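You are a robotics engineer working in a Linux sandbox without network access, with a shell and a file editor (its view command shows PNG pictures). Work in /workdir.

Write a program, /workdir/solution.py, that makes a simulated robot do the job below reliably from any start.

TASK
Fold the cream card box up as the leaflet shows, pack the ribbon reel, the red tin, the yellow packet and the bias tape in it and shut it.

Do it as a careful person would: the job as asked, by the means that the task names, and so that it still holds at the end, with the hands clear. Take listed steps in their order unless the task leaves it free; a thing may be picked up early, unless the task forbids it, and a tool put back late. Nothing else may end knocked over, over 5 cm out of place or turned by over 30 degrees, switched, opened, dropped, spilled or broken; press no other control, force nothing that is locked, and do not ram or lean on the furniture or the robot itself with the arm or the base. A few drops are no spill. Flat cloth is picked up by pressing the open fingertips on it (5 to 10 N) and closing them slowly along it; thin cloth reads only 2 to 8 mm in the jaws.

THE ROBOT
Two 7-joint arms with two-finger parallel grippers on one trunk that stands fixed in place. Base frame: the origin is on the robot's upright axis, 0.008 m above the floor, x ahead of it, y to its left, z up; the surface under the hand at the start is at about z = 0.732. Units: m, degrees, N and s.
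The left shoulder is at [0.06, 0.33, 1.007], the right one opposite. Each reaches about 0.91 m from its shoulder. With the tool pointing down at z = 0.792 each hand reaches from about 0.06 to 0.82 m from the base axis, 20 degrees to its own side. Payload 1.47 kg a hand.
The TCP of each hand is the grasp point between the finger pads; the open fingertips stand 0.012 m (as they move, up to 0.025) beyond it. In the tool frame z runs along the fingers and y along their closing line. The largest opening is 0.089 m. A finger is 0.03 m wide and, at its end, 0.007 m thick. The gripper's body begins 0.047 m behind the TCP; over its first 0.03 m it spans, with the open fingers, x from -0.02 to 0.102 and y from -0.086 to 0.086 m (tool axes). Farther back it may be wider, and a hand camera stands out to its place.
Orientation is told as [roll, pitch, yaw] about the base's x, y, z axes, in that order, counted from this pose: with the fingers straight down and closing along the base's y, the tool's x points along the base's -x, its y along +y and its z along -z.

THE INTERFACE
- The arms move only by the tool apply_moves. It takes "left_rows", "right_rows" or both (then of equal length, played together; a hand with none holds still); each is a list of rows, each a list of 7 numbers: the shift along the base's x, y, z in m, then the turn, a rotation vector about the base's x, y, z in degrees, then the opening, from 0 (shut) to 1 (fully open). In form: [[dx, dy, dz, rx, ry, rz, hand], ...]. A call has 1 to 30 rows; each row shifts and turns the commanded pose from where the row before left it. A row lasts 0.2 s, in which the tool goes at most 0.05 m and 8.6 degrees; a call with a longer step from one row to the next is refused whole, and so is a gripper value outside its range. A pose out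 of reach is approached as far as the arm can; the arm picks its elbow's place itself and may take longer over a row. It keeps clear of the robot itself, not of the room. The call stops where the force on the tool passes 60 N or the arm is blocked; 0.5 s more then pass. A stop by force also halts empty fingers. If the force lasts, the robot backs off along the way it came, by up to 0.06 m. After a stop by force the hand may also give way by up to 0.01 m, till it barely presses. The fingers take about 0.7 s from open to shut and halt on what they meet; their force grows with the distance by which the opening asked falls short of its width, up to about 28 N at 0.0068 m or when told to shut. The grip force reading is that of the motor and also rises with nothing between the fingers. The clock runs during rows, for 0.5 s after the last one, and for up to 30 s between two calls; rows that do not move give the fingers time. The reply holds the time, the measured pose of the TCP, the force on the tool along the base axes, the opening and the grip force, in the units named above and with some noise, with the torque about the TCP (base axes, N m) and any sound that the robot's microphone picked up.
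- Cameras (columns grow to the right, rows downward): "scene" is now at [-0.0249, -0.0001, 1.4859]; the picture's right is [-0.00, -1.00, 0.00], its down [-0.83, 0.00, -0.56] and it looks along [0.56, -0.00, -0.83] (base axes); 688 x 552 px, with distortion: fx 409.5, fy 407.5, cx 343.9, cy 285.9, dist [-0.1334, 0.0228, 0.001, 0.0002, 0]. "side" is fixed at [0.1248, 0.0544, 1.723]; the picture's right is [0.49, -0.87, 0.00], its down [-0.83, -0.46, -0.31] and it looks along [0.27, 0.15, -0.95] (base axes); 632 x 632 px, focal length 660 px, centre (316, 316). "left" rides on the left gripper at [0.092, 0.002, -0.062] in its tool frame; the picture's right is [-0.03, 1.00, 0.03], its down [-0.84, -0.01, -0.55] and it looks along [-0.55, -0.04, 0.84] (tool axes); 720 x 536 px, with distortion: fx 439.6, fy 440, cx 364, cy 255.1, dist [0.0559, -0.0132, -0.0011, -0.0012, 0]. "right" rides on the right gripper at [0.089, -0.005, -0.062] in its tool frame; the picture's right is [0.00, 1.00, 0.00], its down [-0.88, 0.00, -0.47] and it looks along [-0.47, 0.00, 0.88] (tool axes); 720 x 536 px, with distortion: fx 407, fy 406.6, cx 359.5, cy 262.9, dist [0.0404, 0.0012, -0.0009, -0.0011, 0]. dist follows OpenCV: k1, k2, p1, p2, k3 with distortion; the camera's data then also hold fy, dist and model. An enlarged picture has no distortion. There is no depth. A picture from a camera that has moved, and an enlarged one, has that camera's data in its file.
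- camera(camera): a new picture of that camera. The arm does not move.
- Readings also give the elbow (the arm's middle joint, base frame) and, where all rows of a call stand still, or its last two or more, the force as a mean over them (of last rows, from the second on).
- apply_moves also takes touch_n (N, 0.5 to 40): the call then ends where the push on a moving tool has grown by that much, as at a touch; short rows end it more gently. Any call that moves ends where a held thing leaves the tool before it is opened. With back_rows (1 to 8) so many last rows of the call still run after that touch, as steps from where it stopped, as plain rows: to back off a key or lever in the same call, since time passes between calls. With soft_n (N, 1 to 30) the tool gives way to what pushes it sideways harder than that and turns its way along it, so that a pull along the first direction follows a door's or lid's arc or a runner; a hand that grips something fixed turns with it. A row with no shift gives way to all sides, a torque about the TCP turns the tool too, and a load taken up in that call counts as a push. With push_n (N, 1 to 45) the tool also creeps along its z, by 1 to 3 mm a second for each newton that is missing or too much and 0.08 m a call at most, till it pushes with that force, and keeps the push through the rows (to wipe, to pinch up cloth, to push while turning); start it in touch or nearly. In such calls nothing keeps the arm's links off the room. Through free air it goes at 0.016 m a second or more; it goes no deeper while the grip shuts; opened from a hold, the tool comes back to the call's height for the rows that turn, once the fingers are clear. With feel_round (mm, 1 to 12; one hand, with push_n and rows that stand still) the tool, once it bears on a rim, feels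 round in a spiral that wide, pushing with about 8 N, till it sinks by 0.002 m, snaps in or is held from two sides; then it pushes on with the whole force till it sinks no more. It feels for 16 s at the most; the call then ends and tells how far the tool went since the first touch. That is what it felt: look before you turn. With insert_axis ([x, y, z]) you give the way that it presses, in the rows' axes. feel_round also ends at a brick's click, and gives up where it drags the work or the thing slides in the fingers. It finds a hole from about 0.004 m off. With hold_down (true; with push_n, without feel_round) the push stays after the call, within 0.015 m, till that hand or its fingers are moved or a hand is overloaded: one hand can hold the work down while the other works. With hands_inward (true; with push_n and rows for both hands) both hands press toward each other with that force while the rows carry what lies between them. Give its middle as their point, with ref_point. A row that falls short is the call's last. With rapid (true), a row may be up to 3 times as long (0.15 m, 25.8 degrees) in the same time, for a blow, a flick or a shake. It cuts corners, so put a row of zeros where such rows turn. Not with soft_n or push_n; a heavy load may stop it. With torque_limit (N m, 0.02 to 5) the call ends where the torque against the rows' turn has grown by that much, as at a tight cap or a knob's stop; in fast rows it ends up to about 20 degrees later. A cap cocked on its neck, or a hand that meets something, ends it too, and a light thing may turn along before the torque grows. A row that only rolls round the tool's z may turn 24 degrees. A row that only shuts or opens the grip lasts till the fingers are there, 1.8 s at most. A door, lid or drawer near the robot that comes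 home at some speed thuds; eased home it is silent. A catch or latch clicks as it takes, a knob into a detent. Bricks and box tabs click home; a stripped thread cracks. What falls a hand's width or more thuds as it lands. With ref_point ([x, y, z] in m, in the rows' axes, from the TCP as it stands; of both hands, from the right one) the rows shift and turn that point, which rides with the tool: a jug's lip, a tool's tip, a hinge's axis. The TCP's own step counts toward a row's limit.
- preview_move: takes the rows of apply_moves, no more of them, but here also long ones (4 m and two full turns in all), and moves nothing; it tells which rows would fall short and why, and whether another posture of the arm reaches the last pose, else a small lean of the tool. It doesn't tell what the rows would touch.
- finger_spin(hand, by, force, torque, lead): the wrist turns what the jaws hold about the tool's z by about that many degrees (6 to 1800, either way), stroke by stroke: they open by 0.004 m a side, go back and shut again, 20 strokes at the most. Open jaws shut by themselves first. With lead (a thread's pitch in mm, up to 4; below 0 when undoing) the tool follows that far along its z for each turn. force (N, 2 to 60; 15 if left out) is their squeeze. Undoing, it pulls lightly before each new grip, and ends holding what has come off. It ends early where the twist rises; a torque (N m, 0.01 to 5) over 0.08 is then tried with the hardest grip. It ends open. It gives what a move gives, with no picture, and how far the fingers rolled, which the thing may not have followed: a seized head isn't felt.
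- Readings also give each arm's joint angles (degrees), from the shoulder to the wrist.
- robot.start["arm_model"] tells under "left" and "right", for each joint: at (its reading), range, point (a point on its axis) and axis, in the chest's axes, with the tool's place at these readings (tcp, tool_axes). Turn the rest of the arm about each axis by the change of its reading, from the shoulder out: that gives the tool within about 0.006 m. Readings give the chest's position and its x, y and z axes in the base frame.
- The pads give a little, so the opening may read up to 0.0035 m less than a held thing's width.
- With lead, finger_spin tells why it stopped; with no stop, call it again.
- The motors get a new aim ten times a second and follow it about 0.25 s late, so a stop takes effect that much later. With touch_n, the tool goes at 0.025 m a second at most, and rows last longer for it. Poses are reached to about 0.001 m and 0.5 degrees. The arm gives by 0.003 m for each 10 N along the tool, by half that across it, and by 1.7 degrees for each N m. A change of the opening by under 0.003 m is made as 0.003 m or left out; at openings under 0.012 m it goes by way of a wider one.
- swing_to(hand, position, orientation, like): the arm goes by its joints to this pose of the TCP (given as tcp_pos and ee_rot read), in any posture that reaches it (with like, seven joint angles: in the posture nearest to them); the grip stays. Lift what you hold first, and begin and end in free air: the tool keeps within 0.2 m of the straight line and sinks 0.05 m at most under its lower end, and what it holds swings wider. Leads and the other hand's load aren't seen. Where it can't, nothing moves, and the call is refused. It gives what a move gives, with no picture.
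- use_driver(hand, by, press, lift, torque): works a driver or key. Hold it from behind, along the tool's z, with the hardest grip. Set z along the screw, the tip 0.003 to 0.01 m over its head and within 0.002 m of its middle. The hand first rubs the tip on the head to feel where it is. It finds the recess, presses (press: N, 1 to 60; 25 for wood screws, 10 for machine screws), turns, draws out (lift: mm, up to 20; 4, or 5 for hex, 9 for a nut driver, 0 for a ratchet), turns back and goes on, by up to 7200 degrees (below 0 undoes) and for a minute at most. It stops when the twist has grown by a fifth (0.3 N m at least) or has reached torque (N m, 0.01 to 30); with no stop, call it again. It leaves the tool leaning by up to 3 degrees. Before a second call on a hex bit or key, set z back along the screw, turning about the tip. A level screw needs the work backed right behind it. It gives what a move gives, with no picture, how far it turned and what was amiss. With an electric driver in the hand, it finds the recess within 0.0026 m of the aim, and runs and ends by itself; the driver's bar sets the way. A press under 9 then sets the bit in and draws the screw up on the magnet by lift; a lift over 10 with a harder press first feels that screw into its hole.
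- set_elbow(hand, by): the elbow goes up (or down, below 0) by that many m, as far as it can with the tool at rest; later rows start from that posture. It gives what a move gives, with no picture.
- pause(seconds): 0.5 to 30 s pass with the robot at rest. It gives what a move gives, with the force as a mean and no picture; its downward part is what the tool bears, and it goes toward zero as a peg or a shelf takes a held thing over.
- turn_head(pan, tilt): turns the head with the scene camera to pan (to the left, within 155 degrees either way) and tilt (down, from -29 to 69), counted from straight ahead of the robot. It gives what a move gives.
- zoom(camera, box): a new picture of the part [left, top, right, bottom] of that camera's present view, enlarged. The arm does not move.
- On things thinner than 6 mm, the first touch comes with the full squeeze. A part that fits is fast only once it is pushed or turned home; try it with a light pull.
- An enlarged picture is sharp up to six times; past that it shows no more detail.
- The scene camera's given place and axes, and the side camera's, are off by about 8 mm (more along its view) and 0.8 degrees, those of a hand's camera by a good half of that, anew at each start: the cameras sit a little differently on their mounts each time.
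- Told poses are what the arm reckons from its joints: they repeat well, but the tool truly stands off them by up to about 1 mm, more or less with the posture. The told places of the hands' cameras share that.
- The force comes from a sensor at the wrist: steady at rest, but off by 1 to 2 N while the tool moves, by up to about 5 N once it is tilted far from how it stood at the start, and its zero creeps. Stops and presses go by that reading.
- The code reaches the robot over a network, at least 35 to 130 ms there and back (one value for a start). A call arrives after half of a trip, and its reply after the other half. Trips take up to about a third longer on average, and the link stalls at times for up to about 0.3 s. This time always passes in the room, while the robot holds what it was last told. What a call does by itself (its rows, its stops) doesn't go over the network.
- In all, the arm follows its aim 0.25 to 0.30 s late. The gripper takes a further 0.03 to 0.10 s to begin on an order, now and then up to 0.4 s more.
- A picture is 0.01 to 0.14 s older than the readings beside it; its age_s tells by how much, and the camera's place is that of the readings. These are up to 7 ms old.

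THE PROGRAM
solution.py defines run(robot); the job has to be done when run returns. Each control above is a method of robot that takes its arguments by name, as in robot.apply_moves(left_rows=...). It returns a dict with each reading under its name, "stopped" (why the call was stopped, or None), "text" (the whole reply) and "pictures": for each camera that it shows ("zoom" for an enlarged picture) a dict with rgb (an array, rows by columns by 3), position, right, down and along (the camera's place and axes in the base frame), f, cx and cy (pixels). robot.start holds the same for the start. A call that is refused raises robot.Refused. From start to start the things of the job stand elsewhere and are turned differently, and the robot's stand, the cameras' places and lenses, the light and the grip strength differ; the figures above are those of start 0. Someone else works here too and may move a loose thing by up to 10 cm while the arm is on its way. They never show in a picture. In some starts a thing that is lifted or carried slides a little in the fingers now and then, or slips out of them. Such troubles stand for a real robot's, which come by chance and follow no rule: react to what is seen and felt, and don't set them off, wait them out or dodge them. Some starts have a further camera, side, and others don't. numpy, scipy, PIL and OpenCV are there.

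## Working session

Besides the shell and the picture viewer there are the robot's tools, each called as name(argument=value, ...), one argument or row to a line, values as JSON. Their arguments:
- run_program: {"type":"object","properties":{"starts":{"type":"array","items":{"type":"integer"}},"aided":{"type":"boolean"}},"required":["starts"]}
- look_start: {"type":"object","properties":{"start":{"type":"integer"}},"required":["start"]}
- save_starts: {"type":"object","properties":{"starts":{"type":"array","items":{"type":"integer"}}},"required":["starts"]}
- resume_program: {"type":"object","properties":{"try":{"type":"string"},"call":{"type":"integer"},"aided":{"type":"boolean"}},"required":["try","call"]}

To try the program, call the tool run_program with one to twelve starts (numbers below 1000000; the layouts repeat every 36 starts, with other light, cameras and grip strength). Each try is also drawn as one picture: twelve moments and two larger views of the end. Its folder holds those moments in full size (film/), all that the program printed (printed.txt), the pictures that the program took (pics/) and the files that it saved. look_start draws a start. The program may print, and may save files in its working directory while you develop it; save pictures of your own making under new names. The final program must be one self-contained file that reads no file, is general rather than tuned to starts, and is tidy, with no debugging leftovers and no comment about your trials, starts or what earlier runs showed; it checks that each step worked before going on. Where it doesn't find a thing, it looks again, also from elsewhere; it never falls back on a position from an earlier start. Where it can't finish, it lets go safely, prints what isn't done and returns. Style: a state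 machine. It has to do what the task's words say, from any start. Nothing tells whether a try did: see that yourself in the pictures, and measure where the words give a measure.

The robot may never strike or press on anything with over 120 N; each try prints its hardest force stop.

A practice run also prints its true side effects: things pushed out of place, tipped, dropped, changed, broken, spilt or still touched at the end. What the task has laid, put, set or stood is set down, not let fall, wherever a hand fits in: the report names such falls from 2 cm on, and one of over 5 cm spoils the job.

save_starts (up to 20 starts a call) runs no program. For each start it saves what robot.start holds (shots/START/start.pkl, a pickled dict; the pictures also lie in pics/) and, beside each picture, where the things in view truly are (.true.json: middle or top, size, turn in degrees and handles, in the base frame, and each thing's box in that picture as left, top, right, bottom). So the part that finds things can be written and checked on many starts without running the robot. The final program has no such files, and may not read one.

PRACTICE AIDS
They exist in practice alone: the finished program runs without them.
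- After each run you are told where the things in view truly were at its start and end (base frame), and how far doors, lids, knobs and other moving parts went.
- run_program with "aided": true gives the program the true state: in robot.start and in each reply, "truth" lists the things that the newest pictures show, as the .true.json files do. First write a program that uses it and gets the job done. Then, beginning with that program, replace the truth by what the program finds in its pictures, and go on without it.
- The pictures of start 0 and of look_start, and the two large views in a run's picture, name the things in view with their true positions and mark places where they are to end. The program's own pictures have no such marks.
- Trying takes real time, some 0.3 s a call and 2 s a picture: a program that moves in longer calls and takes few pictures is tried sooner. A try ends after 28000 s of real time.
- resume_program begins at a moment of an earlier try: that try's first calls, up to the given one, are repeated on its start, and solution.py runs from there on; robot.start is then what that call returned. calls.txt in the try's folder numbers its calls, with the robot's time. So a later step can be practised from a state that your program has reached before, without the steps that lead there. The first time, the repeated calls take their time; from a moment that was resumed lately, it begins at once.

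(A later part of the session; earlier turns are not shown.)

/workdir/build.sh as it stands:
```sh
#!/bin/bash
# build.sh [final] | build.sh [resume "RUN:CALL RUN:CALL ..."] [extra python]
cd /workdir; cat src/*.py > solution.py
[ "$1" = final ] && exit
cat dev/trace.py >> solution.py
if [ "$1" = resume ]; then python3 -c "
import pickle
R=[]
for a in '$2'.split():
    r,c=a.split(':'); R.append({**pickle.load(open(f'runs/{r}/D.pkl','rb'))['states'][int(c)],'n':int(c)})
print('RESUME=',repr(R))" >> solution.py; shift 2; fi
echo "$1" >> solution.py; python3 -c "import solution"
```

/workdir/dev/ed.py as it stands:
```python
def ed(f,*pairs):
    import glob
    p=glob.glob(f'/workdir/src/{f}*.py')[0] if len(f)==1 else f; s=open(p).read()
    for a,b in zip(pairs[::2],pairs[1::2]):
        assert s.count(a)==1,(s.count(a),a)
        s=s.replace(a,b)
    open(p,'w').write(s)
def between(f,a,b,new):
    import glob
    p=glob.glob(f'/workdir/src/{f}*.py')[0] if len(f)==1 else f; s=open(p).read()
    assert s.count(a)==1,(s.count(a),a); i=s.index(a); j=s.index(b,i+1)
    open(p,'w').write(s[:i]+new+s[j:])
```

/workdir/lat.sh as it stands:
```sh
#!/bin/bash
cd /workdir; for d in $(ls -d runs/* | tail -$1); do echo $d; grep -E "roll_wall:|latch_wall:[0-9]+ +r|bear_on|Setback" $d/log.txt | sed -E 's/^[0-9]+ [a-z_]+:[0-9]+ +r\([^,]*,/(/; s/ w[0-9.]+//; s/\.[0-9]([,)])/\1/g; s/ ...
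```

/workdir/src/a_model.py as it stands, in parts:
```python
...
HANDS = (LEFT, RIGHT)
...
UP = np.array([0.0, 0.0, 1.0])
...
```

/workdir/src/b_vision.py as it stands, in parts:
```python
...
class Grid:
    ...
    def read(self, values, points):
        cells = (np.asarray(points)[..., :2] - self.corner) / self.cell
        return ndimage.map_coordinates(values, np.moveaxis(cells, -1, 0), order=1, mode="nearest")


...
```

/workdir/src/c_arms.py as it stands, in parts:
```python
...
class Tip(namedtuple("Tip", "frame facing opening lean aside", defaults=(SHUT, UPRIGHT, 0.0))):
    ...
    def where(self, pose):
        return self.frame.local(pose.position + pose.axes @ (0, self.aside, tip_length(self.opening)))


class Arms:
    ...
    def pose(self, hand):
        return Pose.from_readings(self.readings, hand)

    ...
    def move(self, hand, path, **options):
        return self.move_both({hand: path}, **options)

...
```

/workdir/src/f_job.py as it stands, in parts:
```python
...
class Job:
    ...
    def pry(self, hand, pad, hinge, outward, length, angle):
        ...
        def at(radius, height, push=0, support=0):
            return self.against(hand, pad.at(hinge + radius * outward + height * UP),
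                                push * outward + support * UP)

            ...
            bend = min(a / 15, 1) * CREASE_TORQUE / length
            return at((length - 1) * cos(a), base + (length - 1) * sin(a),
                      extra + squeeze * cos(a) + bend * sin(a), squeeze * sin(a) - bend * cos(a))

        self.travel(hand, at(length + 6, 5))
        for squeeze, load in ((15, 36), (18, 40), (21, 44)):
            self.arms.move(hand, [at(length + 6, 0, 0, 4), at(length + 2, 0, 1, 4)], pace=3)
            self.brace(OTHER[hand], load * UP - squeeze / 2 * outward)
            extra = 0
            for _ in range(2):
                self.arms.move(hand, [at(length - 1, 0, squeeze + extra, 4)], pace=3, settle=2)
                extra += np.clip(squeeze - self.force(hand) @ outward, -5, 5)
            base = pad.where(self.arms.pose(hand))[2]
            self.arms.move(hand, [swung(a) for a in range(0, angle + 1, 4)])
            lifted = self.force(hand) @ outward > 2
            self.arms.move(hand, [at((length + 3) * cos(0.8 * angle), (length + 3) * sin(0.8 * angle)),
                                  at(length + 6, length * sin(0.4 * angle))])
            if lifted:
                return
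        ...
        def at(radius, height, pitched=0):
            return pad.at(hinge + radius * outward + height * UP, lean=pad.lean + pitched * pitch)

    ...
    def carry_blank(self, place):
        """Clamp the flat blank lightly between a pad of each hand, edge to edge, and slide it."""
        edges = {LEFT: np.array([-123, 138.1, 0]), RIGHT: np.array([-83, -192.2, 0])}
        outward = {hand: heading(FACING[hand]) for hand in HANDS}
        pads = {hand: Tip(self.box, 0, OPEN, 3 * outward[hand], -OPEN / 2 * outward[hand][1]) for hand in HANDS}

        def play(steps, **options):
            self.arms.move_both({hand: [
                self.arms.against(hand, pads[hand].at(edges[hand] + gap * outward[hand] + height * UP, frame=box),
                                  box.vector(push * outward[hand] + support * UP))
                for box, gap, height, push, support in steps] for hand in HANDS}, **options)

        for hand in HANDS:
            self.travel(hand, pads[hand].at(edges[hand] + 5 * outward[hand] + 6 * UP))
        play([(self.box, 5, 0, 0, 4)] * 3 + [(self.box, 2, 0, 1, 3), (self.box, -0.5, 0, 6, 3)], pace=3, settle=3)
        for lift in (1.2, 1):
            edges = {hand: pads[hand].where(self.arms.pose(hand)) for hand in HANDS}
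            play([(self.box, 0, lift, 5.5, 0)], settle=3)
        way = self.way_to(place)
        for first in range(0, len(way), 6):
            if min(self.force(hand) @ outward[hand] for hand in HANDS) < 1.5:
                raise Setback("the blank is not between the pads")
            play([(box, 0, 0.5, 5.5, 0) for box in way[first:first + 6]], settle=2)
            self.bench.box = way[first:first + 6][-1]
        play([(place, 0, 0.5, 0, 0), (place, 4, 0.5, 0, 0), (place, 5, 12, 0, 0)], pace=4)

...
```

```bash
cd /workdir && ./build.sh final; grep -E "carry_blank|Setback|choose_place|sight_box" runs/166_start1131/log.txt | sed -E 's/ carry_blank:[0-9]+ //; s/ w[0-9.]+//g' | cut -c1-135 | sed -n '4,44p'
```

```text
  # sight_box 583.3,196.2,731.2,-53.4 n169 share 0.68 doubt 0.9 err(-1.6,0.8,0.4)
  # choose_place 550,120,731,-15
  # choose_place 540,-50,731,5
  # sight_box 583.2,196.6,731.2,-52.9 n241 share 0.94 doubt 0.4 err(-1.2,0.7,-0.1)
45 l(-122.5,93.1,1.9) F(-0.5,4.9,2.9) r(-81.2,-145.7,2.5) F(0.0,-2.9,1.7) box(-0.4,0.1,-0.1,0.0)
46 l(-122.0,89.9,2.8) F(0.2,0.1,0.2) r(-80.1,-142.6,5.5) F(-0.1,-0.2,-0.1) box(1.4,-2.5,0.9,0.0)
47 l(-121.1,87.0,3.1) F(0.2,0.1,0.3) r(-78.7,-140.2,8.3) F(-0.0,-0.3,-0.1) box(2.3,-4.5,0.9,0.0)
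Setback in laying the blank within reach: the blank is not between the pads.
  # sight_box 582.1,190.5,731.2,-51.7 n317 share 0.99 doubt 0.8 err(-1.9,0.1,-0.3)
  # choose_place 530,130,731,-5
  # choose_place 530,-50,731,5
  # sight_box 581.5,190.1,731.2,-51.7 n240 share 0.94 doubt 0.4 err(-1.9,0.8,-0.3)
64 l(-123.2,93.5,2.2) F(-0.1,6.0,3.0) r(-81.9,-145.8,2.2) F(-0.0,-3.2,1.9) box(-1.2,1.6,0.7,0.0)
65 l(-122.4,90.4,2.9) F(0.0,0.5,1.1) r(-81.1,-143.5,5.2) F(-0.1,-0.2,-0.3) box(1.3,-1.7,0.7,0.0)
66 l(-121.4,86.8,3.1) F(-0.0,0.4,0.6) r(-80.8,-141.1,7.1) F(-0.3,-0.2,-0.2) box(3.0,-4.3,1.7,0.0)
Setback in laying the blank within reach: the blank is not between the pads.
  # sight_box 581.0,184.0,731.2,-50.5 n324 share 0.99 doubt 0.8 err(-1.4,-0.1,0.5)
  # choose_place 530,130,731,-5
  # choose_place 530,-50,731,5
  # sight_box 580.2,184.1,731.2,-50.4 n247 share 0.96 doubt 0.4 err(-0.9,0.4,0.4)
83 l(-123.8,91.2,2.2) F(-0.3,3.8,3.7) r(-82.1,-145.8,2.6) F(0.0,-1.2,0.9) box(0.0,-1.6,0.4,0.0)
84 l(-124.2,87.2,2.9) F(0.5,0.4,1.1) r(-81.7,-143.0,6.3) F(-0.4,-0.4,-0.6) box(1.7,-4.3,0.4,0.0)
85 l(-124.5,83.3,2.9) F(0.3,-0.0,0.4) r(-81.4,-140.1,9.3) F(-0.1,-0.3,-0.6) EBl=0.2 box(2.0,-7.1,1.4,0.0)
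Setback in laying the blank within reach: the blank is not between the pads.
  # sight_box 577.3,176.3,731.2,-48.8 n323 share 0.99 doubt 0.8 err(-2.1,0.1,-0.2)
  # choose_place 530,130,731,-5
  # choose_place 530,-50,731,5
  # sight_box 576.4,176.4,731.2,-48.8 n251 share 0.98 doubt 0.4 err(-1.4,0.7,-0.2)
102 l(-123.2,91.8,2.0) F(-0.4,3.7,4.2) r(-82.3,-144.7,2.8) F(-0.2,-1.2,0.5) box(0.1,-0.6,0.8,0.0)
103 l(-122.9,88.5,2.8) F(-0.1,0.8,1.4) r(-82.0,-141.4,5.9) F(-0.3,-0.4,-0.6) box(1.7,-3.3,0.8,0.0)
104 l(-122.1,84.7,2.9) F(0.0,-0.1,0.3) r(-81.6,-137.8,8.1) F(-0.1,-0.3,-0.4) box(3.3,-6.0,1.8,0.0)
Setback in laying the blank within reach: the blank is not between the pads.
  # sight_box 575.4,168.8,731.2,-47.3 n326 share 0.99 doubt 0.8 err(-1.8,-0.2,0.3)
  # choose_place 530,130,731,-5
  # choose_place 530,-50,731,5
  # sight_box 574.5,168.4,731.2,-47.3 n254 share 1.00 doubt 0.4 err(-1.5,0.7,0.3)
122 l(-123.6,91.9,2.4) F(-0.2,3.4,4.2) r(-82.6,-146.2,2.6) F(0.2,-1.5,-0.1) box(-0.7,-1.4,0.3,0.0)
123 l(-124.0,88.1,3.0) F(0.4,0.4,1.2) r(-82.1,-144.1,6.5) F(-0.1,-0.4,-0.5) box(0.1,-3.5,1.3,0.0)
124 l(-124.1,84.3,2.9) F(0.0,0.0,0.6) r(-81.5,-142.1,9.2) F(-0.1,-0.5,-0.5) box(1.6,-6.3,1.3,0.0)
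Setback in laying the blank within reach: the blank is not between the pads.
```

```bash
cd /workdir && cat > /tmp/e.py <<'EOF'
exec(open('/workdir/dev/ed.py').read())
ed('f','''        play([(self.box, 5, 0, 0, 4)] * 3 + [(self.box, 2, 0, 1, 3), (self.box, -0.5, 0, 6, 3)], pace=3, settle=3)
        for lift in (1.2, 1):
            edges = {hand: pads[hand].where(self.arms.pose(hand)) for hand in HANDS}
            play([(self.box, 0, lift, 5.5, 0)], settle=3)
''','''        # The edge is only just higher than a pad's end, so each hand feels the table for itself.
        play([(self.box, 5, 0, 0, 5)], pace=3, settle=2)
        edges = {hand: edge + UP * pads[hand].where(self.arms.pose(hand)) for hand, edge in edges.items()}
        play([(self.box, 2, 0, 1, 3), (self.box, -1, 0, 3, 3)], pace=3, settle=2)
        for lift, support in ((0, 3), (1.2, 0), (1, 0)):
            edges = {hand: pads[hand].where(self.arms.pose(hand)) for hand in HANDS}
            play([(self.box, 0, lift, 5.5, support)], settle=3)
''','''            extra = 0
            for _ in range(2):
                self.arms.move(hand, [at(length - 1, 0, squeeze + extra, 4)]''','''            extra, table = 0, min(0, pad.where(self.arms.pose(hand))[2])
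            for _ in range(2):
                self.arms.move(hand, [at(length - 1, table, squeeze + extra, 4)]''')
EOF
python3 /tmp/e.py; ./build.sh "FINE=0.5"
```

```text
(no output)
```

run_program(
  starts=[1131],
  aided=true,
)

```text
start 1131: the program ran to its end; ended at 794 s after 360 calls; force stops 0; side effects: none; picture: runs/167_start1131/film.png
truly, at the start (base frame, m): cream card box middle [0.582, 0.198, 0.732], turned -53.0 degrees; ribbon reel middle [0.544, -0.199, 0.74], turned 164.0 degrees; cream card box inside top [0.584, 0.199, 0.733], turned -53.0 degrees; red tin middle [0.499, -0.072, 0.739], turned -31.0 degrees; yellow packet middle [0.357, -0.051, 0.739], turned 69.0 degrees; bias tape middle [0.399, -0.133, 0.739], turned -180.0 degrees; cream card box left front ear middle [0.428, 0.223, 0.732], turned to -0.0 degrees (shut 90.0, open 0.0); cream card box wall top middle [0.472, 0.115, 0.732], turned to -0.0 degrees (shut 90.0, open 0.0); cream card box front wall middle [0.496, 0.133, 0.732], turned to -0.0 degrees (shut 90.0, open 0.0); cream card box inner wall middle [0.449, 0.097, 0.732], turned to -0.0 degrees (shut 90.0, open 0.0); cream card box left side middle [0.514, 0.288, 0.732], turned to -0.0 degrees (shut 90.0, open 0.0); cream card box right front ear middle [0.565, 0.043, 0.732], turned to -0.0 degrees (shut 90.0, open 0.0); cream card box left back ear middle [0.6, 0.353, 0.732], turned to 0.0 degrees (shut 90.0, open 0.0); cream card box right side middle [0.651, 0.108, 0.732], turned to -0.0 degrees (shut 90.0, open 0.0); cream card box back wall middle [0.669, 0.263, 0.732], turned to -0.0 degrees (shut 90.0, open 0.0)
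truly, at the end (base frame, m): cream card box middle [0.538, -0.047, 0.732], turned 5.0 degrees; ribbon reel middle [0.567, -0.011, 0.743], turned 155.0 degrees; cream card box inside top [0.538, -0.045, 0.733], turned 5.0 degrees; red tin middle [0.503, -0.011, 0.742], turned -39.0 degrees; yellow packet middle [0.581, -0.075, 0.742], turned 96.0 degrees; bias tape middle [0.505, -0.078, 0.742], turned 96.0 degrees
truly, parts that move: cream card box left front ear turns from 90 (shut) to 0 (open) degrees: -0 at the start, -44.8 to 171 on the way, 89.6 at the end; cream card box wall top turns from 90 (shut) to 0 (open) degrees: -0 at the start, -0.1 to 85.7 on the way, 83.5 at the end; cream card box front wall turns from 90 (shut) to 0 (open) degrees: -0 at the start, -0 to 90.6 on the way, 89.5 at the end; cream card box inner wall turns from 90 (shut) to 0 (open) degrees: -0 at the start, -0.1 to 119.1 on the way, 95.6 at the end; cream card box left side turns from 90 (shut) to 0 (open) degrees: -0 at the start, -0.1 to 150.9 on the way, 90 at the end; cream card box right front ear turns from 90 (shut) to 0 (open) degrees: -0 at the start, -33.6 to 172 on the way, 89.6 at the end; cream card box left back ear turns from 90 (shut) to 0 (open) degrees: 0 at the start, -44.7 to 170.8 on the way, 89.4 at the end; cream card box right side turns from 90 (shut) to 0 (open) degrees: -0 at the start, -0 to 148.2 on the way, 89.4 at the end
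```

```bash
cd /workdir && ./build.sh final; grep -E "carry_blank|Setback|pry:.* r\(|END|box is|Not done" runs/167_start1131/log.txt | sed -E 's/ carry_blank:[0-9]+ //; s/ w[0-9.]+//g' | cut -c1-125 | head -32
```

```text
45 l(-123.4,98.0,2.0) F(-0.8,0.9,4.9) r(-82.8,-154.1,-0.2) F(-0.3,-0.5,3.1)
46 l(-122.9,93.3,2.1) F(-0.1,4.9,2.6) r(-83.1,-148.4,-0.8) F(0.3,-7.1,5.9)
47 l(-122.9,93.2,2.0) F(0.1,6.9,2.0) r(-83.1,-148.4,-0.7) F(0.6,-6.0,4.7)
48 l(-123.5,92.5,3.5) F(-0.8,5.9,0.3) r(-82.8,-148.7,-0.8) F(0.4,-6.3,1.0) EBl=0.8 box(-1.1,-0.4,-0.1,0.0)
49 l(-124.0,92.3,4.7) F(-0.5,6.2,0.3) r(-82.8,-148.7,-0.8) F(0.6,-6.5,1.0) EBl=2.2 box(-1.9,0.2,0.9,0.0)
50 l(-127.4,41.7,3.6) F(-1.8,5.8,0.2) r(-37.8,-185.3,-0.4) F(1.0,-5.2,1.6) EBl=1.4 box(12.0,-22.9,11.9,0.0)
51 l(-132.4,38.8,2.8) F(-1.7,5.7,0.2) r(-41.8,-187.4,-0.2) F(0.7,-5.2,1.9) EBl=0.6 box(6.5,-25.2,12.9,0.0)
52 l(-138.6,37.7,3.2) F(-1.5,4.7,0.1) r(-47.9,-188.5,-0.3) F(1.3,-4.6,0.5) box(1.1,-27.0,11.9,0.0)
53 l(-128.0,83.0,2.9) F(-0.5,5.1,0.3) r(-77.6,-155.2,-0.1) F(0.9,-4.9,0.9) box(-1.4,-4.6,2.0,0.0)
54 l(-124.1,96.3,15.1) F(0.2,0.1,0.2) r(-82.4,-153.6,10.2) F(-0.1,0.2,-0.5) EBl=1.2 box(-1.0,-0.3,0.0,0.0)
152 pry:1204  r(-0.5,-149.1,0.2) F(0.0,-0.4,-0.7)
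154 pry:1208  r(0.6,-148.1,-0.6) F(-2.1,-16.6,2.1)
155 pry:1208  r(0.7,-147.9,-0.4) F(-1.1,-14.9,1.8)
156 pry:1211  r(0.5,-123.8,43.8) F(-0.5,-9.3,7.8) T=13.9 I=43.0
157 pry:1213  r(0.9,-153.3,22.8) F(0.0,-0.2,-0.5) T=1.5 I=17.5
The box is folded, packed and shut.
END Sr=89 Sl=90 EFr=90 EFl=90 EBr=89 EBl=89 F=90 T=84 I=96 B=87 L=92 Wr=91 Wl=91 Fl=88
```

```bash
cd /workdir && ls && ls bak | tail -20 && wc -l solution.py && grep -n "def pry" -A60 src/f_job.py | head -120
```

```text
bak
build.sh
dev
last.sh
lastn.sh
lat.sh
lg.sh
lg2.sh
lg3.sh
m.png
m2.png
mont.py
pics
runs
shots
solution.py
src
start0
summ.py
final_v2.py
final_v3.py
final_v4.py
final_v5.py
final_v6.py
src067
src075
src076
src079
src092
src098
src102
src108
src113
src117
src121
src136
src142
src157
src165
1761 solution.py
160:    def pry(self, hand, pad, hinge, outward, length, angle):
161-        """Push a pad on a flat panel's edge, toward its crease, and swing it up by friction.
162-
163-        The crease then keeps the edge high enough for a finger to get under it.
164-        Where the pad slips off, it pushes harder.
165-        """
166-        def at(radius, height, push=0, support=0):
167-            return self.against(hand, pad.at(hinge + radius * outward + height * UP),
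168-                                push * outward + support * UP)
169-
170-        def swung(a):
171-            bend = min(a / 15, 1) * CREASE_TORQUE / length
172-            return at((length - 1) * cos(a), base + (length - 1) * sin(a),
173-                      extra + squeeze * cos(a) + bend * sin(a), squeeze * sin(a) - bend * cos(a))
174-
175-        self.travel(hand, at(length + 6, 5))
176-        for squeeze, load in ((15, 36), (18, 40), (21, 44)):
177-            self.arms.move(hand, [at(length + 6, 0, 0, 4), at(length + 2, 0, 1, 4)], pace=3)
178-            self.brace(OTHER[hand], load * UP - squeeze / 2 * outward)
179-            extra, table = 0, min(0, pad.where(self.arms.pose(hand))[2])
180-            for _ in range(2):
181-                self.arms.move(hand, [at(length - 1, table, squeeze + extra, 4)], pace=3, settle=2)
182-                extra += np.clip(squeeze - self.force(hand) @ outward, -5, 5)
183-            base = pad.where(self.arms.pose(hand))[2]
184-            self.arms.move(hand, [swung(a) for a in range(0, angle + 1, 4)])
185-            lifted = self.force(hand) @ outward > 2
186-            self.arms.move(hand, [at((length + 3) * cos(0.8 * angle), (length + 3) * sin(0.8 * angle)),
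187-                                  at(length + 6, length * sin(0.4 * angle))])
188-            if lifted:
189-                return
190-        raise Setback("the pad slips off the card's edge")
191-
192-    def fold_up(self, name, along, length, overfold=None):
193-        """Stand a panel up with the left hand.  An overfold (angle, force) makes it stay upright."""
194-        panel = PANELS[name]
195-        outward = heading(panel.outward)
196-        facing = 0 if panel.outward == 90 else 90
197-        hinge = np.array([*panel.hinge, 0]) + along * heading(facing)
198-        pad = Tip(self.box, facing, OPEN, 3 * outward, OPEN / 2 * sin(facing - panel.outward))
199-        pitch = 15 * heading(facing) if overfold else UPRIGHT
200-        lever = length - 12
201-
202-        def at(radius, height, pitched=0):
203-            return pad.at(hinge + radius * outward + height * UP, lean=pad.lean + pitched * pitch)
204-
205-        def on_face(a, gap=0):
206-            return at(lever * cos(a) + 1.5 * sin(a), 1.5 + gap + lever * sin(a) - 1.5 * cos(a), 1)
207-
208-        if self.bench.folds.get(name, 0) < 15:
209-            self.pry(LEFT, pad, hinge, outward, length, 48)
210-        else:
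211-            self.travel(LEFT, at(length + 6, 15))
212-        self.arms.move(LEFT, [at(length + 5, length * sin(18) - 12)]
213-                       + [at((length - 6) * cos(a), (length - 6) * sin(a) - 10) for a in (20, 30, 40)]
214-                       + [at(length * cos(a) - 3, length * sin(a) - 10.5, (a - 40) / 50)
215-                          for a in range(50, 91, 10)], settle=2)
216-        if self.force(LEFT) @ outward < 1.8:
217-            raise Setback("the panel did not come up")
218-        if overfold:
219-            top, press = overfold
220-            self.arms.move(LEFT, [self.against(LEFT, on_face(a), np.interp(a, (133, top), (5, press * self.effort))
```

```bash
cd /workdir && cat build.sh && ls runs | tail -5
```

```text
#!/bin/bash
# build.sh [final] | build.sh [resume "RUN:CALL RUN:CALL ..."] [extra python]
cd /workdir; cat src/*.py > solution.py
[ "$1" = final ] && exit
cat dev/trace.py >> solution.py
if [ "$1" = resume ]; then python3 -c "
import pickle
R=[]
for a in '$2'.split():
    r,c=a.split(':'); R.append({**pickle.load(open(f'runs/{r}/D.pkl','rb'))['states'][int(c)],'n':int(c)})
print('RESUME=',repr(R))" >> solution.py; shift 2; fi
echo "$1" >> solution.py; python3 -c "import solution"
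165_start1129
165_start1130
165_start1131
166_start1131
167_start1131
```

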